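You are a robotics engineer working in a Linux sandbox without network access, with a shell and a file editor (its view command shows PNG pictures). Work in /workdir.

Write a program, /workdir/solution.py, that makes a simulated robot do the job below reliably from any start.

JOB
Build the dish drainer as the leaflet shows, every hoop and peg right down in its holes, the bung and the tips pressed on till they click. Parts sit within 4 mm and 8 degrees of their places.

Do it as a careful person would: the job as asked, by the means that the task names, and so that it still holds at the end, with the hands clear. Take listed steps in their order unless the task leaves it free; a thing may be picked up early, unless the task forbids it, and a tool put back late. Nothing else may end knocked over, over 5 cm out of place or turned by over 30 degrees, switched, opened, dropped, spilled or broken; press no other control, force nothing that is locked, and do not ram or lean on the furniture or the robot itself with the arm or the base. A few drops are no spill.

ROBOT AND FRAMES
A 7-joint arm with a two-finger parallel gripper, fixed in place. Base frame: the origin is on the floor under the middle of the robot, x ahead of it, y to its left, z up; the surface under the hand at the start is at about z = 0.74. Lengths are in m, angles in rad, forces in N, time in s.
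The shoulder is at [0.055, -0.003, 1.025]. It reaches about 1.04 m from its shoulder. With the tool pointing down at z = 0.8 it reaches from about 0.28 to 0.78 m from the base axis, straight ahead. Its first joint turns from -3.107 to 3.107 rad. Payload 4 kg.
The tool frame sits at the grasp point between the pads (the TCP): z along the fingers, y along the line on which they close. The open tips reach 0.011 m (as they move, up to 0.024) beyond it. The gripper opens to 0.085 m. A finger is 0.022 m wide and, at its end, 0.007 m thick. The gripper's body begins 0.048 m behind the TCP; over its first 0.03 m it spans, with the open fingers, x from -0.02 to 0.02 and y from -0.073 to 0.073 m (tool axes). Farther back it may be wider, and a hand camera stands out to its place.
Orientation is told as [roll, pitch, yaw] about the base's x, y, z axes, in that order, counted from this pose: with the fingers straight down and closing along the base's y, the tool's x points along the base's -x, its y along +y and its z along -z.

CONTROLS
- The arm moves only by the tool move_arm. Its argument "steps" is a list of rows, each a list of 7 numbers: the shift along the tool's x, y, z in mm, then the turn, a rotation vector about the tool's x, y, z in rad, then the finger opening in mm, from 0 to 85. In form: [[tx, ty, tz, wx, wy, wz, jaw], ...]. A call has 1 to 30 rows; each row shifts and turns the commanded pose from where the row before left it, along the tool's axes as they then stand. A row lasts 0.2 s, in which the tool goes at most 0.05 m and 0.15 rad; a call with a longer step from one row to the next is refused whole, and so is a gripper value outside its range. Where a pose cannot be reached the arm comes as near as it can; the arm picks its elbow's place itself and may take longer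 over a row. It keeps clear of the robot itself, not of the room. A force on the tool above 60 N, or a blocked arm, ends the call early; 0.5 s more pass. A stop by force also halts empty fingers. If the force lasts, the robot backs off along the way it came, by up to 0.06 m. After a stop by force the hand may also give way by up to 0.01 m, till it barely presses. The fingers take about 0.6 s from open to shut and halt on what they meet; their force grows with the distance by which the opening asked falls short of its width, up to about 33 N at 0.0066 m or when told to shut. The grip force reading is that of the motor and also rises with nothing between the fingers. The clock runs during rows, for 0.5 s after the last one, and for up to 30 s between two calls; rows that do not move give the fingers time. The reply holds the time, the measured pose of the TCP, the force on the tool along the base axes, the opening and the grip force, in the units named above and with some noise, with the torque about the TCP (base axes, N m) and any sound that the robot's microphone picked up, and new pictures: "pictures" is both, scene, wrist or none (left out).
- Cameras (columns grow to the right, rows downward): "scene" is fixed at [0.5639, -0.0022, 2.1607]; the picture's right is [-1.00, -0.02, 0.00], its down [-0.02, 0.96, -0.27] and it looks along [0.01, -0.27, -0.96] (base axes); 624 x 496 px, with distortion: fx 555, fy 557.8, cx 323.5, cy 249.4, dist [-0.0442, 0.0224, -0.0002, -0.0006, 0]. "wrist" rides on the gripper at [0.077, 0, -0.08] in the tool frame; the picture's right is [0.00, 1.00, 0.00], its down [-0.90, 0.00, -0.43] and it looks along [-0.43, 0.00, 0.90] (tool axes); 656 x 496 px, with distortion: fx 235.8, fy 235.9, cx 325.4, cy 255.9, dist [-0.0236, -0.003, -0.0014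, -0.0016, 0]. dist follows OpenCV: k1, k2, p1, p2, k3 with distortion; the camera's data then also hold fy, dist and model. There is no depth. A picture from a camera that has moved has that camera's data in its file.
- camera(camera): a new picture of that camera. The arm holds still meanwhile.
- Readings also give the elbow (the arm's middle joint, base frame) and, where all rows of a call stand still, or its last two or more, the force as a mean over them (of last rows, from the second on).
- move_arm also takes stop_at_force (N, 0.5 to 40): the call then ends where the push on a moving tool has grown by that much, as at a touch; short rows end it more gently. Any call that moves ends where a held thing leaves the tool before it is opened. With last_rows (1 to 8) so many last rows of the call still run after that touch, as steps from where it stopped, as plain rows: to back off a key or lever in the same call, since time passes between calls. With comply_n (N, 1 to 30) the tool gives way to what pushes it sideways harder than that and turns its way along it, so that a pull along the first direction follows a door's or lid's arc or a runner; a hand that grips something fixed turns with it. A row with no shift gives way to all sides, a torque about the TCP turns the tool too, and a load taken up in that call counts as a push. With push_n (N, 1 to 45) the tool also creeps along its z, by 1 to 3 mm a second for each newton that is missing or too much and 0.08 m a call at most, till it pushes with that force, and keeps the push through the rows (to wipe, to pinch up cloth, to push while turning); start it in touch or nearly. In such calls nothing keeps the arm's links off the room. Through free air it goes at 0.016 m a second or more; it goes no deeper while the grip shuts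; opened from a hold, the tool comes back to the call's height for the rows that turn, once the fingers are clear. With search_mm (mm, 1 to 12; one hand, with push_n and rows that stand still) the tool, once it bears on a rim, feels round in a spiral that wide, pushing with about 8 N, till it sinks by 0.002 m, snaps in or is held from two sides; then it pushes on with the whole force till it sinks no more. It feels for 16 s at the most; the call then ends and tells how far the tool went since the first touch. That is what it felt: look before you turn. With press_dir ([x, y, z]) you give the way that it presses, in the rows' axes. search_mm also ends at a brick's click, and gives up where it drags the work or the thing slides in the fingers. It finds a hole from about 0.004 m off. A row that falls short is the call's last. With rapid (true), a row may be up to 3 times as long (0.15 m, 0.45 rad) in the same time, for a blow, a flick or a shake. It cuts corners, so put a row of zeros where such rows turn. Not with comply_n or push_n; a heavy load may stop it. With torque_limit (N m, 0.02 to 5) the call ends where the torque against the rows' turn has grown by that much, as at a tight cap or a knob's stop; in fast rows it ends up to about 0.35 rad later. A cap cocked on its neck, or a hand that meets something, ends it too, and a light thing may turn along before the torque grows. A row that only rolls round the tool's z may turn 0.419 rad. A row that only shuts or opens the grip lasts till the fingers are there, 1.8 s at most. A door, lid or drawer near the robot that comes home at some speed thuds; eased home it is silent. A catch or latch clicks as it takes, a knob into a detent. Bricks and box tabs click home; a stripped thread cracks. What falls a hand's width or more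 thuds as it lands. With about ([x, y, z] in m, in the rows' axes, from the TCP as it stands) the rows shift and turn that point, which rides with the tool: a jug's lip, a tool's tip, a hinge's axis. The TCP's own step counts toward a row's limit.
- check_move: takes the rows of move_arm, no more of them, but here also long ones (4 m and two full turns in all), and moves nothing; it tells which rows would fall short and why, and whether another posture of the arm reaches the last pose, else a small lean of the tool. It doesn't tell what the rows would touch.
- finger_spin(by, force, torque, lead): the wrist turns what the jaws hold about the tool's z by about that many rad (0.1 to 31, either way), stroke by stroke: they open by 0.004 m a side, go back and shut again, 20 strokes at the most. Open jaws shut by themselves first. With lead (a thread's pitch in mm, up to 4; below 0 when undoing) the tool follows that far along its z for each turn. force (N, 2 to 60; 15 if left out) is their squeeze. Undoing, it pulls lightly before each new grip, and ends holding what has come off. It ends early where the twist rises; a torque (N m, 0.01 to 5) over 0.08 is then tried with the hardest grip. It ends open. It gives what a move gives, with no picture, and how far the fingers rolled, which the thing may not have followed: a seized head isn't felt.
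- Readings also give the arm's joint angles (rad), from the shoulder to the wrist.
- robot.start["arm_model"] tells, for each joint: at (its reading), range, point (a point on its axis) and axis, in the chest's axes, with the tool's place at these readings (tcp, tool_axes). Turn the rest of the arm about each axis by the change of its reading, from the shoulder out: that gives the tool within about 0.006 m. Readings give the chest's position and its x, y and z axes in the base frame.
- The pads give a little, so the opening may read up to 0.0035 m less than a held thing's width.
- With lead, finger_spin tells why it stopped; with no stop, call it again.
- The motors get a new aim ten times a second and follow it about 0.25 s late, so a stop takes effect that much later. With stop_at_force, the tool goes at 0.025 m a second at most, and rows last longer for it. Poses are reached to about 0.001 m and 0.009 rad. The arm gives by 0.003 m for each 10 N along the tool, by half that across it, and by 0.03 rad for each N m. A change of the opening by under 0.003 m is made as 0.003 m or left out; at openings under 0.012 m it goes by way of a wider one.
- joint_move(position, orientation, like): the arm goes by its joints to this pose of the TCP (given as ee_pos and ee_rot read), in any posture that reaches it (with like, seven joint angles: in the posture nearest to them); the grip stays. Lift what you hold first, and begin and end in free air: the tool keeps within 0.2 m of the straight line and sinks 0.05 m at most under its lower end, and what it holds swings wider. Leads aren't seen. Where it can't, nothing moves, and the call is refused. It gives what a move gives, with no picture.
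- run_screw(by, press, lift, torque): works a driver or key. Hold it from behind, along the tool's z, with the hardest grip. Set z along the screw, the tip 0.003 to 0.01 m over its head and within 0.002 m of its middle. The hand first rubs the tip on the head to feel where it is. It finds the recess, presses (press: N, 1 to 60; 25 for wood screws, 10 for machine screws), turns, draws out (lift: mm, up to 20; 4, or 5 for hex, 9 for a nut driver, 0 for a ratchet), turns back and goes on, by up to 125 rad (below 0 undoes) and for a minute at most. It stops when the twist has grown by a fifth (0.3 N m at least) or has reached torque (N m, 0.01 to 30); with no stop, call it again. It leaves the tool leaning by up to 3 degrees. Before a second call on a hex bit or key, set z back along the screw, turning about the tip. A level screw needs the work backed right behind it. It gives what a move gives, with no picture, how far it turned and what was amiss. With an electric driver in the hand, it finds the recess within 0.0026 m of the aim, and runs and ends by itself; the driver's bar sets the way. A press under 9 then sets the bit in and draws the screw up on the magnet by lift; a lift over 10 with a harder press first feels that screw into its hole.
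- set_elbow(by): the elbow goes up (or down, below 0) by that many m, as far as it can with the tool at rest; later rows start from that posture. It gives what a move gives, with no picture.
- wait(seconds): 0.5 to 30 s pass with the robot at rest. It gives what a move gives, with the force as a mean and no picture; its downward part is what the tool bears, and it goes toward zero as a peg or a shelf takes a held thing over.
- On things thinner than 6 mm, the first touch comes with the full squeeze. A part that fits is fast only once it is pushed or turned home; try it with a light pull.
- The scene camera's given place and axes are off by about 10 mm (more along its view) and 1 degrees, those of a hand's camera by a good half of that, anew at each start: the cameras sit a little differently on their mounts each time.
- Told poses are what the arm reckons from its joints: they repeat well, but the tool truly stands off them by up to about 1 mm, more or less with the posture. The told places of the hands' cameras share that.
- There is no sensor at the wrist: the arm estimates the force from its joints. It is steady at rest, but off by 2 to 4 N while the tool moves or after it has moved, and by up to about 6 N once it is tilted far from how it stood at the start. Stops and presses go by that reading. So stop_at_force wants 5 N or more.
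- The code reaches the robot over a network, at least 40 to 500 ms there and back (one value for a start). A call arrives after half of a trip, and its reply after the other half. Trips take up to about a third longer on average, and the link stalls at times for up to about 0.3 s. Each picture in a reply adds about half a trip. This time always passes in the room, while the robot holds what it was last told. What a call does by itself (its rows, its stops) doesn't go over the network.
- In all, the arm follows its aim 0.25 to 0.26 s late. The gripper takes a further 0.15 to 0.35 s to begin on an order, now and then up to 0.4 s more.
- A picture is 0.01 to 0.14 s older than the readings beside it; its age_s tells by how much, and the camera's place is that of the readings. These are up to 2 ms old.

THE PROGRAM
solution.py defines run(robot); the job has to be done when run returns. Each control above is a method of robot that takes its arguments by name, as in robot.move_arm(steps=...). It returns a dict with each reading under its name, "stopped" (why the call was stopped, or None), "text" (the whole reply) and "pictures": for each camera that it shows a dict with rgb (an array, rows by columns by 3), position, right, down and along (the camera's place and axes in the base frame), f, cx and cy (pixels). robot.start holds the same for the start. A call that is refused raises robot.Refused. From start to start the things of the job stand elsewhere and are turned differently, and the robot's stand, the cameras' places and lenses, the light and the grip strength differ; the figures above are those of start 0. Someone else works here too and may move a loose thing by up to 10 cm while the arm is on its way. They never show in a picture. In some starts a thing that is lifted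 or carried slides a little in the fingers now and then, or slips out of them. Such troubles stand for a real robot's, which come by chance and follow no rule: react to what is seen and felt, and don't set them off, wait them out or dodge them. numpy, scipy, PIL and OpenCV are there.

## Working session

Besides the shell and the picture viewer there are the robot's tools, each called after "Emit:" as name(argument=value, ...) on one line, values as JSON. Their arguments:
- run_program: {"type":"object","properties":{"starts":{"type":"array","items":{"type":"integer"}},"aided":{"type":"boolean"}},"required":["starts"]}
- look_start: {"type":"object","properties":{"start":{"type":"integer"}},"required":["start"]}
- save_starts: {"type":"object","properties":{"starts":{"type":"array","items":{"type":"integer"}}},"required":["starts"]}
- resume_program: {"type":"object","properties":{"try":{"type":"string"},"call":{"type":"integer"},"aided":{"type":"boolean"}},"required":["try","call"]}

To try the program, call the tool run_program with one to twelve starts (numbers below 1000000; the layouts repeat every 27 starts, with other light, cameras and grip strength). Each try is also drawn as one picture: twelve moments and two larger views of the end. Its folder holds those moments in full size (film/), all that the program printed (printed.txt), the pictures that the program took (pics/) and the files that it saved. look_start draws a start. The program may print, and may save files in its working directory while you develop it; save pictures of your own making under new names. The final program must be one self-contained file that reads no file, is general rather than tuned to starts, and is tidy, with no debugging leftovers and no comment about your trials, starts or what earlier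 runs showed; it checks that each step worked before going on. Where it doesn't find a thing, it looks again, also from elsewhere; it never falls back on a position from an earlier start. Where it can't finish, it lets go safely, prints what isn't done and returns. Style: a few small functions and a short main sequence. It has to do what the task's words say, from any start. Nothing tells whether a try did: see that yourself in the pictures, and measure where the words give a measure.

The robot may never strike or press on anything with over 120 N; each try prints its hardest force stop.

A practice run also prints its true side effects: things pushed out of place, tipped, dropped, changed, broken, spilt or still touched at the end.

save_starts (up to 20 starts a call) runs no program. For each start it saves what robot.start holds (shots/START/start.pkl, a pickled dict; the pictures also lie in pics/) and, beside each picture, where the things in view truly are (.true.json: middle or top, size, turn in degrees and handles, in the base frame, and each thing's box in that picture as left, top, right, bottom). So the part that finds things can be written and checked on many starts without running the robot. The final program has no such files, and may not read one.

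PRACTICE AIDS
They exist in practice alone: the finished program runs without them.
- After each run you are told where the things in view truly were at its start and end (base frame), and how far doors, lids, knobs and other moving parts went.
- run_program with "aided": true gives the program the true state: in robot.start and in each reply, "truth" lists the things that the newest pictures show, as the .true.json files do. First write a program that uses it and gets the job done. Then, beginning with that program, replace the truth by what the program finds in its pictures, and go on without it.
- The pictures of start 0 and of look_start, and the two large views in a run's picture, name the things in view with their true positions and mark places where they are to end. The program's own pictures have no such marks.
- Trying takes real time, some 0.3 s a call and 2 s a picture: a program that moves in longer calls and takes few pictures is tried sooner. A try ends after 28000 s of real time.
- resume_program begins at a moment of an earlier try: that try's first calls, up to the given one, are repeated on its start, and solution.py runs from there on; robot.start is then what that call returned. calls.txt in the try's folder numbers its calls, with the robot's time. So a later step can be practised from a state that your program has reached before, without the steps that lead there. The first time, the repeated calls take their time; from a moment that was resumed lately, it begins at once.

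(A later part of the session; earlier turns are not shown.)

```bash
cd /workdir; cat src/p1_geometry.py src/p2_kit.py
```

```text
"""Builds the dish drainer. Lengths are in mm; a pose is a 4 x 4 matrix in the base frame."""
import contextlib
import copy
import itertools

import cv2
import numpy as np
from scipy import ndimage
from scipy.optimize import least_squares
from scipy.spatial.transform import Rotation

inv, norm, rad = np.linalg.inv, np.linalg.norm, np.radians


class Trouble(Exception):
    """A step did not work out."""


# ---------------------------------------------------------------- geometry

def pose(place=(0, 0, 0), rotvec=(0, 0, 0)):
    matrix = np.eye(4)
    matrix[:3, :3] = cv2.Rodrigues(np.array(rotvec, float))[0]
    matrix[:3, 3] = place
    return matrix


def shift(x=0, y=0, z=0):
    return pose((x, y, z))


def turn(x=0, y=0, z=0):
    """A rotation vector in degrees, as a pose."""
    return pose(rotvec=rad([x, y, z]))


def apply(matrix, points):
    return np.asarray(points, float) @ matrix[:3, :3].T + matrix[:3, 3]


def rotvec(matrix):
    return Rotation.from_matrix(matrix[:3, :3]).as_rotvec()


def lean(matrix):
    """The angle of a pose's z axis from the upright, in degrees."""
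    return np.degrees(np.arccos(np.clip(matrix[2, 2], -1, 1)))


def lying(matrix):
    return 45 < lean(matrix) < 165


def between(a, b, spacing):
    return np.linspace(a, b, int(norm(np.subtract(b, a)) / spacing) + 2)


def lathe(*profile):
    """Surface points of a convex solid of revolution, from its (radius, height) profile."""
    rings = np.vstack([between(a, b, 4) for a, b in zip(profile, profile[1:])])
    angles = np.linspace(0, 2 * np.pi, 20, endpoint=False)
    return np.array([(r * np.cos(a), r * np.sin(a), z) for r, z in rings for a in angles])


def rod(a, b, radius):
    along = np.subtract(b, a)
    slope = pose(a, (0, np.arctan2(along[0], along[2]), 0))
    return apply(slope, lathe((radius, 0), (radius, norm(along))))


def block(low, high, spacing=6):
    """Surface points of a box."""
    grid = np.stack(np.meshgrid(*[between(a, b, spacing) for a, b in zip(low, high)]), -1)
    return grid[(np.isclose(grid, low) | np.isclose(grid, high)).any(-1)]


def corners(boxes):
    """All the corners of some (low, high) boxes."""
    return boxes[:, list(itertools.product((0, 1), repeat=3)), range(3)].reshape(-1, 3)


def box_gap(boxes, points):
    """How far the points keep outside the boxes; negative where one is inside."""
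    if not len(points):
        return np.inf
    gaps = np.full((len(boxes), len(points)), -np.inf)
    for axis in range(3):
        along = points[:, axis]
        gaps = np.maximum(gaps, np.maximum(boxes[:, 0, axis, None] - along, along - boxes[:, 1, axis, None]))
    return gaps.min()


# ---------------------------------------------------------------- the kit
# The tray's frame: origin in the middle of its top, x along it to the right, y away from the robot.

TRAY_HEIGHT = 774
BOARD, TABLE = -24, -34
HOLES = np.array([(30, 72, 22), (-135, 72, 10), (-5, 72, 10)]
                 + [(-145 + 30 * i, y, 10) for y in (15, -75) for i in range(6)]
                 + [(x, y, 16) for y in (-5, -75) for x in (65, 140)], float)  # x, y, diameter
FIXTURES = np.array([
    [(-900, -265, -80), (570, 500, TABLE)], [(-400, -228, -80), (400, 124, BOARD)],
    [(-170, -105, -80), (170, 105, 0)],  # tray, then its four rims
    [(-170, -105, -80), (170, -100, 4)], [(-170, 100, -80), (170, 105, 4)],
    [(-170, -105, -80), (-165, 105, 4)], [(165, -105, -80), (170, 105, 4)],
    [(-369, 24, -80), (-211, 48, 21)], [(-388, -146, -80), (-196, -32, 17)],  # hoop racks
    [(203, -69, -80), (381, -39, 16)], [(333, 13, -80), (359, 79, 4)],  # peg and divider racks
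    [(115, -175, -80), (145, -145, -8)],  # bung holder
    [(660, -600, -80), (900, 500, 900)],  # wall
], float)
LEAFLET = shift(0, 115, TABLE) @ turn(x=-30), np.array([[(-330, 0, 0), (270, 1, 300)]])  # its frame and box
TOOL_DOWN = turn(y=180)
CAMERA_PLACE = (77, 0, -80)  # in the tool's frame


def finger_reach(opening):
    """How far the fingertips stand beyond the TCP."""
    return 11 + 0.93 * (np.sqrt(57.2 ** 2 - (opening / 2 - 4.9) ** 2) - 43.1)


def hand_boxes(opening):
    """The hand as boxes in the tool's frame: the fingers tightly, the rest with a margin."""
    half, tip = opening / 2, finger_reach(opening)
    finger = [(11, half, half + 7.5, tip - 38, tip), (11, half, half + 14.5, tip - 45, tip - 7),
              (20, half, half + 35, tip - 62, tip - 39), (20, half / 2, min(half + 50, 77), tip - 82, tip - 62)]
    boxes = [[(-x, y0, z0), (x, y1, z1)] for x, y0, y1, z0, z1 in finger]
    boxes += [[(-x, -y1, z0), (x, -y0, z1)] for x, y0, y1, z0, z1 in finger]
    boxes += [[(-22, -30, -90), (22, 30, -46)], [(-22, -75, -95), (22, 75, -56)], [(-40, -42, -110), (40, 42, -62)],
              [(-66, -26, -126), (-30, 26, -76)], [(-50, -50, -340), (50, 50, -98)],
              [(40, -20, -128), (109, 20, -66)], [(40, -50, -175), (90, 50, -120)]]
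    return np.array(boxes, float)


class Grip:
    """A way to hold a part at `point`, which then lies `side` off the pads' middle and `depth` in from the tips."""

    def __init__(self, point, width, attitude, side, depth):
        self.width, self.spot = width, (side, 0, finger_reach(width) - depth)
        self.tool = shift(*point) @ attitude @ TOOL_DOWN @ inv(shift(*self.spot))  # in the part's frame
        self.cost = max(0, 8 - min(depth, 11 - abs(side))) / 2 + abs(side) / 20 + abs(point[0]) / 20
        self.grazes = depth < 2  # the fingertips go down to the ground


def grips(point, width, pitches, spots, rolls=(0,), spins=(0,)):
    return [Grip(point, width, turn(z=spin) @ turn(x=roll) @ turn(y=pitch), *spot)
            for spin, pitch, roll, spot in itertools.product(spins, pitches, rolls, spots)]


class Kind:
    """A kind of part: convex pieces in a frame with the origin at its foot and z up as it is fitted.

    It slides `entry` into its seat, is surely in its hole from `caught` on, and goes the last `snap` with a click.
    It looks alike at all its `spins`. A slender one, standing in holes, may lean by `play` degrees about its x and y.
    `paint` tests for its colour; `contrast`, if there is one to rely on, is how the colour changes at its edge.
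    """

    def __init__(self, name, pieces, looks, holds, entry, rests, caught=6, snap=0, spins=(0, 180), play=None):
        self.name, self.pieces, (self.paint, self.contrast) = name, pieces, looks
        self.entry, self.caught, self.snap, self.play = entry, caught, snap, play
        self.spins = [turn(z=spin) for spin in spins]
        self.points = np.vstack(pieces)
        self.boxes = np.array([(piece.min(0), piece.max(0)) for piece in pieces])
        self.middle = np.array([0, 0, self.points[:, 2].max() / 2])
        self.grips = [g for g in holds if box_gap(hand_boxes(g.width + 3), apply(inv(g.tool), self.points)) > 0.9]
        self.pushers = grips(2 * self.middle, 0, range(-20, 21, 5), [(0, 0)])
        self.rests = [self.resting(rest) for rest in rests]

    def resting(self, attitude):
        """The pose with this attitude on the plane z = 0, with the middle over the origin."""
        centred = attitude @ shift(*-self.middle)
        return shift(z=-apply(centred, self.points)[:, 2].min()) @ centred

    def headings(self, rest, step):
        """The turns about the upright that make a difference to a resting pose."""
        return range(0, 1 if len(self.spins) > 2 and not lying(rest) else 360, step)


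def hoop(name, span, height):
    bend = [(span - 20 + 20 * np.cos(a), 0, height - 23 + 20 * np.sin(a)) for a in rad([0, 30, 60, 90])]
    side = [(span, 0, 0)] + bend
    path = side + [(-x, y, z) for x, y, z in side[::-1]]
    holds = grips((0, 0, height - 3), 6, range(-30, 31, 15), DEEP, rolls=range(-40, 41, 10))
    holds += grips((0, 0, height - 3), 6, [0], ENDS, rolls=range(-90, 91, 15))
    for share in (0.62, 0.35):
        holds += grips((span, 0, share * height), 6, STEEP, CORNERS, spins=(75, 90, 105))
        holds += grips((span, 0, share * height), 6, (90, -90), ENDS, spins=(75, 90, 105))
    return Kind(name, [rod(a, b, 3) for a, b in zip(path, path[1:])], CHROME, holds, entry=17, rests=[turn(x=90)],
                play=(1.5, 0.3))


def thin(planes, size):
    """How far each pixel of a picture stands out from the usual colour round it."""
    rgb = np.dstack(planes)
    usual = cv2.medianBlur(np.clip(rgb * 180, 0, 255).astype(np.uint8), size) / 180
    return np.clip(norm(np.log((rgb + 0.1) / (usual + 0.1)), axis=-1) / 0.12 - 0.5, 0, 1)


def chrome(red, green, blue):
    return thin((red, green, blue), 25) * np.clip(3 - 10 * (red - blue) / (red + 0.05), 0, 1)


def beech(red, green, blue):
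    warm = np.clip(10 * (red - blue) / (red + 0.05) - 2, 0, 1)
    return thin((red, green, blue), 41) * warm * np.clip((green / (red + 0.01) - 0.72) / 0.05, 0, 1)


def teal(red, green, blue):
    return np.clip((green - red) / (green + 0.08) / 0.2 - 0.5, 0, 1)


def dark(red, green, blue):
    dim = np.clip((0.42 - green + 3 * np.maximum(blue - red, 0)) / 0.12, 0, 1)
    return dim * np.clip((blue + 0.03) / (red + 0.03) / 0.15 - 4.6, 0, 1) * (1 - teal(red, green, blue))


CHROME, BEECH, TEAL, DARK = (chrome, None), (beech, None), (teal, (-1, 1, 0)), (dark, (-1, -0.2, 0.2))
ROUND, SLANTS = range(0, 360, 15), list(range(-30, 31, 10))
STEEP, ACROSS, INVERTED = ([sign * pitch for pitch in pitches for sign in (1, -1)]
                           for pitches in ((35, 45, 55), (75, 90, 105), (125, 135, 145, 165, 180)))
DEEP, ENDS = [(0, 12)], [(0, 1.5), (0, 4), (0, 7)]
CORNERS = [(side * (11 - depth), depth) for depth in (1, 3, 6) for side in (-1, 1)]
SHALLOW = [(side * (11 - depth), depth) for depth in (3, 4, 5, 7) for side in (-1, 0, 1)] + [(0, 10)]

TALL_HOOP, PLATE_HOOP = hoop('tall hoop', 65, 144), hoop('plate hoop', 45, 99)
PEG = Kind('peg', [lathe((5, 0), (6, 1), (6, 108)), lathe((4, 108), (4, 119), (3, 120))], BEECH,
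           grips((0, 0, 98), 12, SLANTS, DEEP)
           + [grip for height in (85, 60, 30) for grip in grips((0, 0, height), 12, STEEP + ACROSS, CORNERS + ENDS)],
           entry=17, rests=[turn(x=90)], spins=ROUND, play=(1, 1))
DIVIDER = Kind('divider', [block((-1.5, -23, 0), (1.5, 23, 88)), block((-4, -14, 88), (4, 14, 106))], TEAL,
               grips((0, 0, 99), 8, range(-40, 41, 5), [(0, 10), (0, 7), (0, 4)], spins=[90])
               + [grip for height, width in ((98, 28), (65, 46), (30, 46))
                  for grip in grips((0, 0, height), width, STEEP + ACROSS, CORNERS + ENDS)],
               entry=86, caught=10, rests=[turn(y=88.4)], play=(0.3, 3))
CUP = Kind('cup', [np.vstack([lathe((3, 0), (3, 90))[::2] + (x, y, 0) for x in (-34, 34) for y in (-23, 23)]
                             + [block((-34, -26, 0), (34, 26, 90), 9), block((-37, -23, 0), (37, 23, 90), 9)])], DARK,
           [grip for height, depth in ((76, 12), (83, 7)) for width, spin in ((54, 0), (76, 90))
            for grip in grips((0, 0, height), width, SLANTS + STEEP, [(0, depth)], spins=[spin])],
           entry=17, caught=10, rests=[turn()])
BUNG = Kind('bung', [lathe((8, 0), (8.9, 1), (8.9, 16)), lathe((13.6, 16), (14, 17.5), (13.6, 19.2)),
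                     lathe((6, 19), (6, 28)), lathe((6, 27), (7.9, 31), (7.9, 37), (6, 39.3))], DARK,
            grips((0, 0, 33), 16, SLANTS + STEEP + ACROSS, SHALLOW) + grips((0, 0, 6), 18, ACROSS, SHALLOW)
            + grips((0, 0, 18), 28, ACROSS, [(0, 7)]) + grips((0, 0, 19.5), 39, [0], SHALLOW, rolls=(90, -90)),
            entry=18, caught=10, snap=6, rests=[turn(), turn(y=90), turn(y=72), turn(y=108)], spins=ROUND)
TIP = Kind('tip', [lathe((8.8, 0), (8.8, 13), (8.2, 16), (6.5, 18.5), (4, 20.2), (1, 20.8))], TEAL,
           grips((0, 0, 8), 18, [-15, 15] + SLANTS + STEEP + ACROSS + INVERTED, SHALLOW),
           entry=10, caught=7.5, snap=5, rests=[turn(), turn(y=90), turn(y=135), turn(y=180)], spins=ROUND)


class Part:
    """One part. It belongs at `seat` on the part `base`, or else on the tray, and is packed at `rack`."""

    def __init__(self, kind, seat, rack=None, base=None):
        self.kind, self.seat, self.rack, self.base = kind, seat, rack, base
        self.pose, self.done, self.set_downs = None, False, []

    def points(self):
        return apply(self.pose, self.kind.points)


def leaflet_steps():
    """The parts in the leaflet's order; among equals, so that none is carried over another."""
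    cup = Part(CUP, shift(115, 62, -17))
    hoops = [Part(PLATE_HOOP, shift(5 - 30 * i, -30, -17) @ turn(z=90), shift(-212 - 32 * i, -90, -20) @ turn(z=90))
             for i in range(6)]
    pegs = [Part(PEG, shift(x, y, -17), shift(223 + 46 * i, -54, -20))
            for i, (x, y) in enumerate([(65, -5), (65, -75), (140, -5), (140, -75)])]
    return [Part(BUNG, shift(30, 72, -18)), cup, Part(DIVIDER, shift(z=4), shift(345, 46, -20), cup),
            Part(TALL_HOOP, shift(-70, 72, -17), shift(-290, 35, -20)), *hoops, *pegs,
            *[Part(TIP, shift(z=110), base=peg) for peg in pegs]]
```

```bash
cd /workdir; cat src/p5_hand.py src/p6_plan.py
```

```text
# ---------------------------------------------------------------- the arm

SHOULDER = np.array([55, -3, 1025])
UPPER_ARM, FOREARM, WRIST = 421, 314, 310
NEAREST, FARTHEST = 285, 716


def wrist_offset(tool):
    return tool[:3, 3] - WRIST * tool[:3, 2] - SHOULDER


def wrist_joints(tool, roll=2.6):
    """The last two joint angles with the elbow up, or None out of comfortable reach."""
    offset = wrist_offset(tool)
    distance, out = norm(offset), norm(offset[:2])
    if not NEAREST <= distance <= FARTHEST or out < 150:
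        return None
    dip = np.arccos((distance ** 2 + FOREARM ** 2 - UPPER_ARM ** 2) / (2 * distance * FOREARM))
    slope = np.arctan2(offset[2], out) - dip
    forearm, under = np.array([(*offset[:2] / out * np.cos(angle), np.sin(angle))
                               for angle in (slope, slope - np.pi / 2)]) @ tool[:3, :3]
    bend, twist = np.arccos(np.clip(forearm[2], -1, 1)), np.arctan2(-forearm[1], forearm[0])
    return (bend, twist) if 0.25 < bend < 1.95 and abs(twist) < roll and under[2] > -0.3 * np.sin(bend) else None


def within_reach(tool):
    """The pose, moved level towards or away from the shoulder as far as the arm needs."""
    offset = wrist_offset(tool)
    low, high = np.sqrt(np.maximum(np.array([NEAREST + 2, FARTHEST - 2]) ** 2 - offset[2] ** 2, 160 ** 2))
    out = norm(offset[:2])
    return shift(*offset[:2] * (np.clip(out, low, high) / out - 1)) @ tool


def heading_and_tilt(tool):
    """Splits an attitude into a turn about the upright and a tilt (a level rotation vector)."""
    axis = np.cross((0, 0, -1), tool[:3, 2])
    tilt = axis / max(norm(axis), 1e-9) * rad(lean(tool @ TOOL_DOWN))
    return rotvec(pose(rotvec=-tilt) @ tool @ TOOL_DOWN)[2], tilt


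def glide(start, goal, step=30, long_way=False):
    """Poses in a straight line from start to goal, each within one row of the last."""
    (h0, t0), (h1, t1) = heading_and_tilt(start), heading_and_tilt(goal)
    spin = (h1 - h0 + np.pi) % (2 * np.pi) - np.pi
    spin -= long_way * np.sign(spin) * 2 * np.pi
    line = goal[:3, 3] - start[:3, 3]
    count = int(max(norm(line) / step, (abs(spin) + norm(t1 - t0)) / 0.13)) + 1
    return [pose(start[:3, 3] + s * line, t0 + s * (t1 - t0)) @ pose(rotvec=(0, 0, h0 + s * spin)) @ TOOL_DOWN
            for s in np.arange(1, count + 1) / count]


class Hand:
    """The arm and gripper. `aim` follows the commanded pose, `pose` is the measured one."""

    def __init__(self, robot):
        self.robot, self.jaw, self.mount, self.white, self.clicked = robot, 85, np.eye(4), 180, False
        self.read(robot.start)
        self.aim, self.view = self.pose, View(robot.start['pictures']['wrist'], self.pose)

    def read(self, reply):
        self.reply, self.width = reply, reply['gripper_width'] * 1000
        self.clicked |= 'snap' in reply.get('heard', '')
        attitude = Rotation.from_euler('xyz', reply['ee_rot']).as_rotvec()
        self.pose = pose(np.multiply(reply['ee_pos'], 1000), attitude) @ TOOL_DOWN

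    def call(self, control, **arguments):
        try:
            self.read(getattr(self.robot, control)(**arguments))
        except self.robot.Refused as refusal:
            raise Trouble(refusal) from None

    def follow(self, poses, jaws=None, **options):
        """Goes through the poses; returns why the arm stopped early, or None."""
        jaws = jaws or [self.jaw] * len(poses)
        self.jaw = jaws[-1]
        for first in range(0, len(poses), 30):
            chain = [self.aim] + poses[first:first + 30]
            steps = [inv(a) @ b for a, b in zip(chain, chain[1:])]
            rows = [[*map(float, step[:3, 3]), *map(float, rotvec(step)), float(jaw)]
                    for step, jaw in zip(steps, jaws[first:])]
            self.call('move_arm', steps=rows, **options)
            self.track(chain[-1])
            if self.reply['stopped']:
                return self.reply['stopped']
        return None

    def track(self, asked):
        """Estimates the commanded pose, round which the arm hunts a little."""
        miss = inv(asked) @ self.pose
        gain = 1 if norm(miss[:3, 3]) > 1.3 else 0.2
        self.aim = asked @ pose(miss[:3, 3] * gain, rotvec(miss) * gain)

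    def move(self, goal, step=30, **options):
        return self.follow(glide(self.aim, goal, step), **options)

    def press(self, force, inward=0):
        """Pushes down with that force, then eases off; returns the pose at full force.

        A slant `inward` makes up for the arm's outward give.
        """
        out = (self.pose[:3, 3] - SHOULDER) * (1, 1, 0)
        down = (-(inward * out / norm(out) + (0, 0, 1)) @ self.aim[:3, :3]).tolist()
        self.follow([self.aim] * 10, push_n=force, press_dir=down)
        deepest = self.pose
        self.follow([self.aim] * 7, push_n=3, press_dir=down)
        return deepest

    def open_to(self, opening):
        self.jaw = min(opening, 85)
        self.follow([self.aim])

    def look(self):
        self.call('wait', seconds=0.5)
        picture = self.robot.camera(camera='wrist')['pictures']['wrist']
        self.view = View(picture, self.pose, self.width, self.mount, self.white)
        return self.view

    def unwind(self):
        """Rolls the last joint to the middle of its range."""
        roll = self.reply['joint angles'][6]
        self.follow([self.aim @ pose(rotvec=(0, 0, angle)) for angle in between(0, roll, 0.13)])

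    def raise_elbow(self):
        if abs(self.reply['joint angles'][2]) > 0.6:
            self.call('set_elbow', by=0.15)
            self.track(self.aim)


# ---------------------------------------------------------------- planning

def top_edges(low, high):
    ring = [(low[0], low[1]), (high[0], low[1]), (high[0], high[1]), (low[0], high[1]), (low[0], low[1])]
    return np.vstack([between((*a, high[2]), (*b, high[2]), 4) for a, b in zip(ring, ring[1:])])


EDGES = np.vstack([top_edges(*box) for box in FIXTURES[2:-1]] + [apply(LEAFLET[0], block(*LEAFLET[1][0], 14))])
STAND_OFF, MARGIN, UNFIT = 32, 12, -999


class Room:
    """Everything that the hand and the part `moved` have to keep clear of."""

    def __init__(self, tray, parts, moved=None):
        self.to_tray = inv(tray)
        others = [part.points() for part in parts if part is not moved and part.pose is not None]
        points = np.vstack([apply(tray, EDGES)] + others)
        points = points[np.unique(np.round(points / 2), axis=0, return_index=True)[1]]
        self.points = np.vstack([points.T, np.ones(len(points))])
        self.solids = FIXTURES.copy()
        if any(part.kind is CUP and part.pose is None for part in parts):
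            self.solids[0, 1, 2] = BOARD + CUP.points[:, 2].max()

    def gap(self, frame, boxes):
        """The clearance of boxes given in `frame`."""
        least = min(box_gap(self.solids, apply(self.to_tray @ frame, corners(boxes))), 15)
        if least < 0:
            return least
        local = inv(frame)[:3] @ self.points
        near = ((local > boxes[:, 0].min(0)[:, None] - 15) & (local < boxes[:, 1].max(0)[:, None] + 15)).all(0)
        return min(least, box_gap(boxes, local[:, near].T))

    def access(self, tool, opening, lift):
        """The hand's clearance at a pose, backing off from it and lifting from it."""
        way = [tool @ shift(z=1), tool @ shift(z=-12), tool @ shift(z=-STAND_OFF), shift(z=lift) @ tool]
        if any(wrist_joints(step) is None for step in way):
            return UNFIT
        boxes, least = hand_boxes(opening), 15
        for step in way:
            least = min(least, self.gap(step, boxes))
            if least < 0:
                break
        return least

    def route(self, start, goal, openings, held=None):
        """The lowest clear way: the poses up, and those across and down.

        The jaws change from the first opening to the second on top. `held` is a part's kind and its pose in the tool.
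        """
        first, second = map(hand_boxes, openings)
        both = np.vstack([first, second])

        def gap(tools, boxes):
            for tool in tools:
                yield min(self.gap(tool, boxes), self.gap(tool @ held[1], held[0].boxes) if held else 15)

        def clear(tools, boxes, end=None):
            need = min([MARGIN, *gap([end] if end is not None else [], boxes)]) - 1
            return all(found >= need for found in gap(tools, boxes))

        for height, long_way in itertools.product(np.arange(min(start[2, 3], goal[2, 3]), 1120, 15), (False, True)):
            up, over = (within_reach(shift(z=max(0, height - end[2, 3])) @ end) for end in (start, goal))
            across = [up] + [within_reach(step) for step in glide(up, over, long_way=long_way)] + [over]
            if (all(wrist_joints(step, 2.8) for step in across) and clear(across, both)
                    and clear(glide(start, up, 12), first, start) and clear(glide(over, goal, 12), second, goal)):
                return glide(start, up), across + [over] * 3 * (abs(openings[0] - openings[1]) > 3) + glide(over, goal)
        raise Trouble('there is no clear way')


def strain(tool):
    """How awkward a pose is for the arm."""
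    stretch = max(0, norm(wrist_offset(tool)) - 685)
    return (180 - lean(tool)) / 25 + abs(wrist_joints(tool)[1]) / 3 + stretch / 25


class Station:
    """A place where a part rests. `onward` scores the way from there to its seat."""

    def __init__(self, room, kind, placed):
        self.room, self.kind, self.onward, self.rated = room, kind, 0, {}
        self.likes = [placed @ spin for spin in kind.spins]
        self.slope = 0.33 if lying(placed) and kind.paint is not chrome else 1  # of the line on which the jaws close

    def rate(self, grip):
        """How well a grip suits: (score, the part's pose, the opening round it)."""
        if grip not in self.rated:
            tools = [(like, like @ grip.tool) for like in self.likes]
            ways = [(strain(tool), like, tool) for like, tool in tools
                    if tool[2, 2] < -0.53 and abs(tool[2, 1]) < self.slope and wrist_joints(tool)]
            best = (UNFIT, None, None)
            for (effort, like, tool), slack in itertools.product(sorted(ways, key=lambda way: way[0]), (14, 8)):
                opening = min(grip.width + slack, 85)
                if best[0] < 3 + slack / 10 - effort:
                    gap = self.room.access(tool, opening, max(45, self.kind.entry + 12))
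                    score = min(gap, 1 + gap / 2, 3) + slack / 10 - effort
                    best = (score, like, opening) if gap > 0.3 and score > best[0] else best
            self.rated[grip] = best
        return self.rated[grip]

    def best_carry(self, goals):
        """The best way from here to one of the goals: (score, grip, goal)."""
        best = (UNFIT / 2, None, None)
        for grip in self.kind.grips:
            if 8.8 - grip.cost + max(goal.onward for goal in goals) <= best[0]:
                continue
            goal = max(goals, key=lambda goal: goal.rate(grip)[0] + goal.onward)
            score = goal.rate(grip)[0] + goal.onward - grip.cost
            if score + 4.4 > best[0] and score + self.rate(grip)[0] > best[0]:
                best = (score + self.rate(grip)[0], grip, goal)
        return best
```

```bash
cd /workdir; cat src/p7_bench.py src/p8_handle.py src/p9_run.py
```

```text
# ---------------------------------------------------------------- looking round

SURVEYS = [[(300, -130), (30, -160), (270, 50), (470, -110)], [(-250, -160), (-300, 40), (0, 20), (470, 100)]]


class Bench:
    """The hand, the tray and the parts as they were last seen."""

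    def __init__(self, robot):
        self.hand, self.tray, self.slide, self.parts = Hand(robot), None, np.eye(4), leaflet_steps()

    def room(self, moved=None):
        return Room(self.tray, self.parts, moved)

    def solids(self, sought=None):
        """What can hide the part `sought`. Other kinds of its colour are taken larger, lest they pass for it."""
        solids = [(self.tray, FIXTURES[2:]), (self.tray @ LEAFLET[0], LEAFLET[1])]
        for part in self.parts:
            if part is not sought and part.pose is not None:
                alike = sought and sought.kind is not part.kind and sought.kind.paint is part.kind.paint
                solids.append((part.pose, part.kind.boxes + (np.array([[-7], [7]]) if alike else 0)))
        return solids

    def seat_of(self, part):
        """Where the part belongs: upright, under the mouth of its base as that was last seen."""
        if part.base is None:
            return self.slide @ self.tray @ part.seat
        mouth = part.base.pose @ part.seat @ shift(z=part.kind.entry)
        return pose(mouth[:3, 3] - (0, 0, part.kind.entry), (0, 0, np.arctan2(mouth[1, 0], mouth[0, 0])))

    def travel(self, goal, part=None, held=None, opening=None):
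        """Takes the hand, and the part that it holds at the pose `held`, to the goal by a clear way."""
        hand = self.hand
        hand.raise_elbow()
        width, jaw = (hand.width, hand.jaw) if opening is None else (opening, opening)
        rise, rest = self.room(part).route(hand.aim, goal, (hand.width, width), part and (part.kind, held))
        stopped = hand.follow(rise + rest, [hand.jaw] * len(rise) + [jaw] * len(rest))
        if stopped or norm(hand.pose[:3, 3] - goal[:3, 3]) > 5:
            raise Trouble(stopped or 'the arm fell short')

    def viewpoints(self, points, count, distances, sought=None, pitches=(-20, 0, 20)):
        """Clear poses of the hand that show the points from well separated sides."""
        room, solids, camera = self.room(), self.solids(sought), copy.copy(self.hand.view)
        camera.opening = 85
        eye, target, options, chosen = inv(camera.tool) @ camera.pose, points.mean(0), [], []
        for heading, pitch, distance in itertools.product(range(0, 360, 30), pitches, distances):
            attitude = turn(z=heading) @ TOOL_DOWN @ turn(y=pitch)
            tool = within_reach(shift(*target - apply(attitude @ eye, (0, 0, distance))) @ attitude)
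            if wrist_joints(tool) and room.gap(tool, hand_boxes(85)) > MARGIN:
                shown = 1 - hidden(camera.seen_from(tool), points, solids).mean()
                ray = target - apply(tool, eye[:3, 3])
                options.append((3 * shown - norm(ray) / 250 - strain(tool) / 4, ray / norm(ray), tool))
        if not options:
            raise Trouble('there is no place to look from')
        for _ in range(count):
            chosen.append(max(options, key=lambda option: option[0] + min(
                [1.5 * norm(option[1] - other[1]) for other in chosen], default=0)))
        tools = sorted((tool for _, _, tool in chosen), key=lambda tool: wrist_joints(tool)[1])
        return tools if self.hand.reply['joint angles'][6] < 0 else tools[::-1]

    def look_from(self, tools):
        """Pictures from those of the poses that the hand gets to."""
        views = []
        for tool in tools:
            with contextlib.suppress(Trouble):
                self.travel(tool, opening=85)
                views.append(self.hand.look())
        return views or [self.hand.look()]

    def look_closely(self, part):
        size = 2 * part.kind.middle[2]
        return self.look_from(self.viewpoints(part.points()[::7], 3, (115 + size, 150 + size, 200 + size), part))

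    def glimpses(self):
        """The first pictures, then more from a sweep high over the table."""
        hand = self.hand
        yield hand.view
        yield View(hand.robot.start['pictures']['scene'])
        for azimuth in (-45, -70, -20, 10, 40):
            hand.move(turn(z=azimuth) @ shift(460, 0, 1040) @ turn(z=180) @ TOOL_DOWN)
            yield hand.look()

    def find_tray(self):
        """Measures the tray's pose, and on it the camera's mount and its white."""
        self.hand.unwind()
        for view in self.glimpses():
            self.tray = spot_tray(view)
            if self.tray is None:
                continue
            self.place_racked()
            views = self.look_from(self.viewpoints(hole_points(self.tray), 7, (210, 260), pitches=(-25, -5, 15)))
            found = adjust(views, self.tray)
            if found:
                self.hand.mount, self.tray = found
                plain = apply(self.tray, block((-150, -60, 0), (40, 0, 0), 10))[None]
                self.hand.white *= np.median([sample(view.rgb, view.project(plain))[0] for view in views], (0, 1))
                self.place_racked()
                return
        raise Trouble('the tray is not to be seen')

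    def place_racked(self):
        for part in self.parts:
            if part.rack is not None:
                part.pose = self.tray @ part.rack

    def patch(self, x, y):
        return apply(self.tray, block((x - 70, y - 60, 0), (x + 70, y + 60, 0), 20))

    def survey(self):
        """Finds out roughly where the loose parts are."""
        loose = [part for part in self.parts if part.rack is None and not part.done]
        views = []
        for targets in SURVEYS:
            for x, y in targets:
                views += self.look_from(self.viewpoints(self.patch(x, y), 1, (280,), pitches=(-20, -10)))
            for part in loose:
                part.pose = None
            for part in sorted(loose, key=lambda part: -part.kind.middle[2]):
                self.spot(part, views, 0.25)
            if all(part.pose is not None for part in loose):
                return

    def spot(self, part, views, least, near=None):
        """Takes the likeliest match in the views for the part's pose, if `least` of its outline is found."""
        solids = self.solids(part)
        taken = [other.pose[:3, 3] for other in self.parts
                 if other is not part and other.kind is part.kind and other.pose is not None]
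        places = [place for place in likely_places(part.kind, views, self.tray, solids)
                  if all(norm((place - other)[:2]) > 17 for other in taken)]
        if near is not None:
            places.sort(key=lambda place: norm(place - near))
        best = least
        for place in places[:3]:
            placed, support = identify(part.kind, place, views, self.tray, solids)
            if support > best:
                part.pose, best = placed, support
            if best > 0.55:
                break
        return best > least

    def spot_in_hole(self, part, views):
        """Takes the part to stand loose in its hole, if it was last seen near that and the views agree."""
        loose = shift(z=part.kind.snap) @ self.seat_of(part)
        if norm((loose - part.pose)[:3, 3]) > 40:
            return False
        placed, support = fit_resting(part.kind, loose, views, self.solids(part), (8, 6, 4, 2.5, 2, 2))
        part.pose = placed if support > 0.55 else part.pose
        return support > 0.55

    def locate(self, part):
        """Measures a loose part's pose from close by, searching anew if it is not where it was."""
        for _ in range(3):
            if part.pose is not None:
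                views = self.look_closely(part)
                if self.spot_in_hole(part, views) or self.spot(part, views, 0.45, apply(part.pose, part.kind.middle)):
                    return
            self.survey()
        raise Trouble('it is not to be seen')

    def match(self, part, guesses, views, least):
        """Takes the guess that fits the views best for the part's pose, if `least` of its outline is found."""
        fits = [fit_free(part.kind, guess, views, self.tray, self.solids(part)) for guess in guesses]
        placed, support = max(fits, key=lambda found: found[1])
        log('match', part.kind.name, [v.n for v in views], desc(placed), np.round([found[1] for found in fits], 2).tolist())
        part.pose = placed if support > least else part.pose
        return support > least

    def recover(self, part):
        """Finds a part that has left the hand, however it has come to rest."""
        kind, likely = part.kind, [part.pose, self.seat_of(part)]
        known = [apply(other.pose, piece) for other in self.parts if other is not part and other.pose is not None
                 for piece in other.kind.pieces]
        known += [apply(self.tray, corners(np.maximum(rim, (-999, -999, -4))[None])) for rim in FIXTURES[3:7]]
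        upended = shift(*kind.middle) @ turn(x=180) @ shift(*-kind.middle)
        last = [(inv(self.tray) @ place)[:2, 3] for place in [self.hand.pose] + likely]
        for x, y in last + SURVEYS[0] + SURVEYS[1]:
            views = self.look_from(self.viewpoints(self.patch(x, y), 6, (230, 280), part))
            if (self.match(part, likely + stray_poses(kind, views, self.tray @ shift(x, y), known), views, 0.35)
                    and self.match(part, [part.pose, part.pose @ upended], self.look_closely(part), 0.4)):
                return
        raise Trouble('it is not to be seen')


# ---------------------------------------------------------------- handling

FREE_SPOTS = [(x, -170, BOARD) for x in range(-180, 400, 60)] + [(-70, -30, 0), (20, -40, 0), (-60, 0, 0), (90, -35, 0)]
DROP = 2
# How a part may sit in the hand: its move since the grip, the spread and reaches of the fit, and the doubt.
HOLDS = [(shift(), (0.5, 0.3, 0.3, 1, 1, 0.5), (4, 3, 2, 2), 0),
         (shift(), (2, 0.3, 3, 1, 1, 0.5), (12, 8, 5, 3, 2, 2), 0.12),
         (shift(), (2, 0.3, 3, 2, 6, 0.5), (12, 8, 5, 3, 2, 2), 0.22)]
SLIDES = [(shift(x, 0, z) @ turn(x=roll), (2, 0.3, 3, 1, 1.5, 0.5), (5, 3, 2, 2), 0.03)
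          for x, z, roll in itertools.product((-5, 0, 5), (-6, 0, 6), (-1.5, 0, 1.5))]
AIMS = sorted(((3 * a + 1.5 * b, 2.6 * b) for a in range(-2, 3) for b in range(-2, 3) if abs(a + b) <= 2), key=norm)


def resting_places(room, tray, part):
    """Poses, not used before, in which the part could be let go just over a free spot."""
    kind = part.kind
    places = [tray @ shift(*spot) @ turn(z=spin) @ shift(z=DROP) @ rest
              for spot in FREE_SPOTS for rest in kind.rests[:2] for spin in kind.headings(rest, 45)]
    return [place for place in places if box_gap(kind.boxes, (inv(place) @ room.points).T) > MARGIN
            and (not kind.play or room.gap(place, kind.boxes) > 1) and not any(np.allclose(place, used) for used in part.set_downs)]


def plan(bench, part):
    """The first carry of the shortest way to the seat: (grip, its start, its goal, whether that is the seat)."""
    room, kind = bench.room(part), part.kind
    here, seat = Station(room, kind, part.pose), Station(room, kind, bench.seat_of(part))
    goals, stages = [seat], [Station(room, kind, place) for place in resting_places(room, bench.tray, part)]
    while goals:
        _, grip, goal = here.best_carry(goals)
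        if grip:
            return grip, here, goal, goal is seat
        if all(here.rate(other)[0] == UNFIT for other in kind.grips):
            break
        for stage in stages:
            stage.onward = Station(room, kind, shift(z=-DROP - 0.5) @ stage.likes[0]).best_carry(goals)[0]
        goals = sorted((stage for stage in stages if stage.onward > UNFIT / 2), key=lambda stage: -stage.onward)[:12]
        stages = [stage for stage in stages if stage not in goals]
    raise Trouble('there is no way to grip it')


def refit(bench, part, view):
    """Corrects a resting part's pose from one picture; returns whether it is there."""
    kind = part.kind
    play = lean(part.pose) < 10 and kind.play
    pivot = part.pose if play else shift(*apply(part.pose, kind.middle))
    spread = (1.3, 1.3, 0.3, *(play or (0.5, 0.5)), 1)
    seen, support = fit(kind, part.pose, pivot, spread, [view], bench.solids(part), (6, 4, 2.5, 2, 2))
    part.pose = seen if support > 0.25 else part.pose
    return support > 0.25


def in_place(bench, part, views):
    """Whether the part is seen at its pose, in these views or else from close by."""
    def shown(views):
        pivot = shift(*apply(part.pose, part.kind.middle))
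        seen, support = fit(part.kind, part.pose, pivot, (2, 2, 1.5, 2, 2, 2), views, bench.solids(part))
        error = inv(pivot) @ seen @ inv(part.pose) @ pivot
        log('placed', desc(error, np.eye(4)), support)
        return support > 0.35 and norm(error[:3, 3]) < 4 and lean(error) < 8

    return shown(views) or shown(bench.look_closely(part))


def sight_seat(bench, part, view):
    """The seat as it is seen from the present posture. If the tray has slid, all that stands in it follows."""
    if part.base is not None:
        refit(bench, part.base, view)
        return bench.seat_of(part)
    tray, seat = bench.slide @ bench.tray, bench.seat_of(part)
    numbers, points = seen_holes(view, tray)
    weights = np.exp(-(norm(points - seat[:3, 3], axis=1) / 80) ** 2)
    error = shift(*weights @ (points - hole_points(tray)[numbers]) / (weights.sum() + 0.2))
    log('seat error', error[:2, 3], len(numbers), round(weights.sum(), 1))
    if norm(error[:3, 3]) > 2.5:
        bench.slide = error @ bench.slide
        for other in bench.parts:
            other.pose = error @ other.pose if other.done else other.pose
    return error @ seat


class Carry:
    """A part on its way, from the grip to the release. Its pose in the tool's frame: `gripped` at first, `held` now."""

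    def __init__(self, bench, part, grip):
        self.bench, self.hand, self.part, self.grip = bench, bench.hand, part, grip
        self.gripped, self.held, self.support = None, None, 0

    def take(self, start):
        """Grips the part and lifts it clear."""
        hand, part, grip = self.hand, self.part, self.grip
        _, part.pose, opening = start.rate(grip)
        self.bench.travel(part.pose @ grip.tool @ shift(z=-STAND_OFF), opening=opening)
        if not refit(self.bench, part, hand.look()):
            raise Trouble('it is no longer there')
        tool = part.pose @ grip.tool
        hand.move(tool @ shift(z=-STAND_OFF))
        if hand.move(tool, 4, stop_at_force=9):
            raise Trouble('the fingers met something')
        if grip.grazes:
            hand.move(shift(z=-4.5) @ hand.aim, 0.7, stop_at_force=5)
        x, _, z = (inv(hand.pose) @ tool)[:3, 3]
        hand.open_to(0)
        if not self.holds():
            raise Trouble('the fingers missed it')
        self.held = self.gripped = shift(x, 0, z) @ inv(grip.tool)
        if hand.move(shift(z=self.lift()) @ hand.aim, 4, stop_at_force=15):
            raise Trouble('it did not come up')

    def lift(self):
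        return 25 if self.part.rack is None else 50

    def holds(self):
        return -5 < self.hand.width - self.grip.width < 3

    def measure(self, views, holds):
        """Finds how the part sits in the hand; returns whether that is as it was gripped."""
        pivot, solids = shift(*self.grip.spot), self.bench.solids(self.part)
        fits = [(*fit(self.part.kind, pivot @ move @ inv(pivot) @ self.gripped, pivot, spread, views, solids,
                      reaches, True), doubt) for move, spread, reaches, doubt in holds]
        self.held, self.support, doubt = max(fits, key=lambda found: found[1] - found[2])
        log('held', self.held[:3, 3] - self.gripped[:3, 3], np.degrees(rotvec(self.held @ inv(self.gripped))), round(self.support, 2), doubt)
        return doubt == 0 and self.support > 0.35

    def show(self, placed, thorough=False):
        """Carries the part next to that pose and measures it there, from more sides if in doubt; returns a picture."""
        views = []
        for tool in self.poses_round(placed @ inv(self.gripped)):
            self.bench.travel(tool, self.part, self.gripped)
            views.append(self.hand.look())
            if not thorough and len(views) == 1 and self.measure(views, HOLDS):
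                return views[0]
        self.measure(views, HOLDS + SLIDES)
        if not self.holds() or self.support < 0.2:
            raise Trouble('it does not sit right in the hand')
        return views[0]

    def poses_round(self, tool):
        """Up to three clear poses near `tool`; in the first, if there is room, the part does not hide its seat."""
        room, boxes, (x, y) = self.bench.room(self.part), hand_boxes(self.hand.width), tool[:2, 1]

        def gap(other):
            return min(room.gap(other, boxes), room.gap(other @ self.gripped, self.part.kind.boxes))

        def moved(along, side, up):
            return shift(side * x - along * y, side * y + along * x, up) @ tool

        side = max((22, -22), key=lambda side: gap(moved(0, side, 0)) if wrist_joints(moved(0, side, 0)) else UNFIT)
        others = [moved(0, side, 0), moved(16, side / 2, 15), moved(-16, side / 2, 15), moved(0, -side, 0)]
        return [other for other in others if wrist_joints(other) and gap(other) > 5][:2] + [tool]

    def enters(self, goal):
        """Lowers the part as far as it goes without a click; returns whether its hole has caught it."""
        hand, kind = self.hand, self.part.kind
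        hand.move(shift(z=kind.snap - 7) @ goal @ inv(self.held), 3, stop_at_force=8)
        log('touch', desc(inv(goal) @ hand.pose @ self.held, np.eye(4)))
        height = (hand.pose @ self.held - goal)[2, 3]
        if height > kind.snap + 2 and (height < kind.caught or not kind.play) and self.holds():
            height = (hand.press(10) @ self.held - goal)[2, 3]
            log('pressed', [0, 0, round(float(height), 1)], 'lean')
        if not self.holds():
            raise Trouble('it slipped out')
        return height < kind.caught

    def insert(self, goal, aims):
        """Tries the part at these offsets from the goal, lifting it between them; returns whether it is in."""
        hand = self.hand
        for aim in aims:
            hover = shift(*aim, self.part.kind.entry + 12) @ goal @ inv(self.held)
            hand.move(hover, 10)
            if self.enters(shift(*aim) @ goal):
                return True
            hand.move(shift(z=(hover - hand.aim)[2, 3]) @ hand.aim, 4, stop_at_force=15)
        return False

    def put_in(self, goal):
        """Takes the part to its seat and sets it in, looking again and feeling farther round if it does not enter."""
        bench, hand, part, kind = self.bench, self.hand, self.part, self.part.kind
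        spin = inv(bench.seat_of(part)) @ goal
        for tries in (1, 7, 19):
            goal = sight_seat(bench, part, self.show(shift(z=kind.entry + 12) @ goal, tries > 1)) @ spin
            if self.insert(goal, AIMS[:tries]):
                if kind is BUNG and lean(self.held) > 145:
                    hand.press(24, inward=0.2)
                    log('pushed', desc(inv(goal) @ hand.pose @ self.held, np.eye(4)))
                return self.release(shift(z=kind.snap * (not hand.clicked)) @ bench.seat_of(part) @ spin)
        raise Trouble('it does not go in')

    def set_down(self, goal):
        self.show(shift(z=12) @ goal)
        self.hand.move(shift(z=12) @ goal @ inv(self.held), 10)
        self.lower(goal)

    def lower(self, goal):
        self.hand.move(shift(z=3) @ goal @ inv(self.held), 4, stop_at_force=8)
        self.hand.move(shift(z=-6) @ goal @ inv(self.held), 1, stop_at_force=5)
        self.release(self.hand.pose @ self.held)

    def release(self, placed):
        self.part.pose, self.held = placed, None
        if self.hand.jaw == 0:
            self.hand.open_to(max(self.hand.width, self.grip.width) + 8)
        self.hand.move(self.hand.aim @ shift(z=-STAND_OFF), 8, stop_at_force=15)

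    def break_off(self):
        """Puts the part back if it is still held, and draws the open hand away."""
        back = self.part.pose
        if self.held is None or self.hand.width < 2:
            return self.release(back)
        with contextlib.suppress(Trouble):
            self.bench.travel(shift(z=self.lift()) @ back @ inv(self.held), self.part, self.held)
            if self.part.kind.play and self.insert(back, AIMS):
                return self.release(back)
        self.lower(back)


def carry_on(bench, part):
    """Takes the part one carry nearer to its seat; returns whether it is in it."""
    grip, start, goal, seats = plan(bench, part)
    carry = Carry(bench, part, grip)
    try:
        carry.take(start)
        part.set_downs.append(goal.likes[0])
        (carry.put_in if seats else carry.set_down)(goal.rate(grip)[1])
    except Trouble:
        carry.break_off()
        raise
    return seats


def click_home(bench, part):
    """Presses the part down with the shut fingertips until it clicks."""
    hand, seat = bench.hand, Station(bench.room(part), part.kind, part.pose)
    pusher = max(part.kind.pushers, key=lambda grip: seat.rate(grip)[0])
    if seat.rate(pusher)[0] == UNFIT:
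        raise Trouble('there is no way to press it')
    tool = seat.rate(pusher)[1] @ pusher.tool
    bench.travel(shift(z=15) @ tool, opening=0)
    hand.move(shift(z=-10) @ tool, 3, stop_at_force=8)
    log('pusher touch', desc(inv(part.pose) @ hand.pose @ inv(tool) @ part.pose, np.eye(4)))
    for force in (27, 38):
        if not hand.clicked:
            hand.press(force, inward=0.2)
            log('pushed', desc(inv(part.pose) @ hand.pose @ inv(tool) @ part.pose, np.eye(4)))
    hand.move(shift(z=15) @ tool, 8)
    part.pose = shift(z=-part.kind.snap * hand.clicked) @ part.pose


def assemble(bench, part):
    """Gets one part into its seat, finding it anew after each set-down or mishap."""
    hand, mishaps = bench.hand, 0
    hand.clicked = False
    for attempt in range(16):
        try:
            if part.rack is None:
                bench.locate(part)
            elif attempt:
                bench.recover(part)
            if not carry_on(bench, part):
                continue
            if not in_place(bench, part, [hand.look()]):
                raise Trouble('it is not seen in its seat')
            if part.kind is TIP and not hand.clicked:
                click_home(bench, part)
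            part.done = not part.kind.snap
        except Trouble as trouble:
            log('MISHAP', trouble)
            mishaps += 1
            if mishaps > 5:
                raise
        if part.done or (part.kind.snap and hand.clicked):
            part.done = True
            return
    raise Trouble('it does not come to its seat')


def inspect(bench):
    """Looks over the drainer from above, and takes back `done` from parts that are not in their seats."""
    log('=== PART 18 inspect')
    views = bench.look_from(bench.viewpoints(apply(bench.tray, HOLES * (1, 1, 4)), 3, (280, 330), pitches=(-25, -10)))
    for part in bench.parts:
        part.done = in_place(bench, part, views)


def run(robot):
    bench = Bench(robot)
    try:
        bench.find_tray()
        bench.survey()
        for part in bench.parts:
            assemble(bench, part)
        inspect(bench)
    except Trouble as trouble:
        print('Stopped:', trouble)
    missing = [part.kind.name for part in bench.parts if not part.done]
    print('Not done: ' + ', '.join(missing) if missing else 'The drainer is built.')
```

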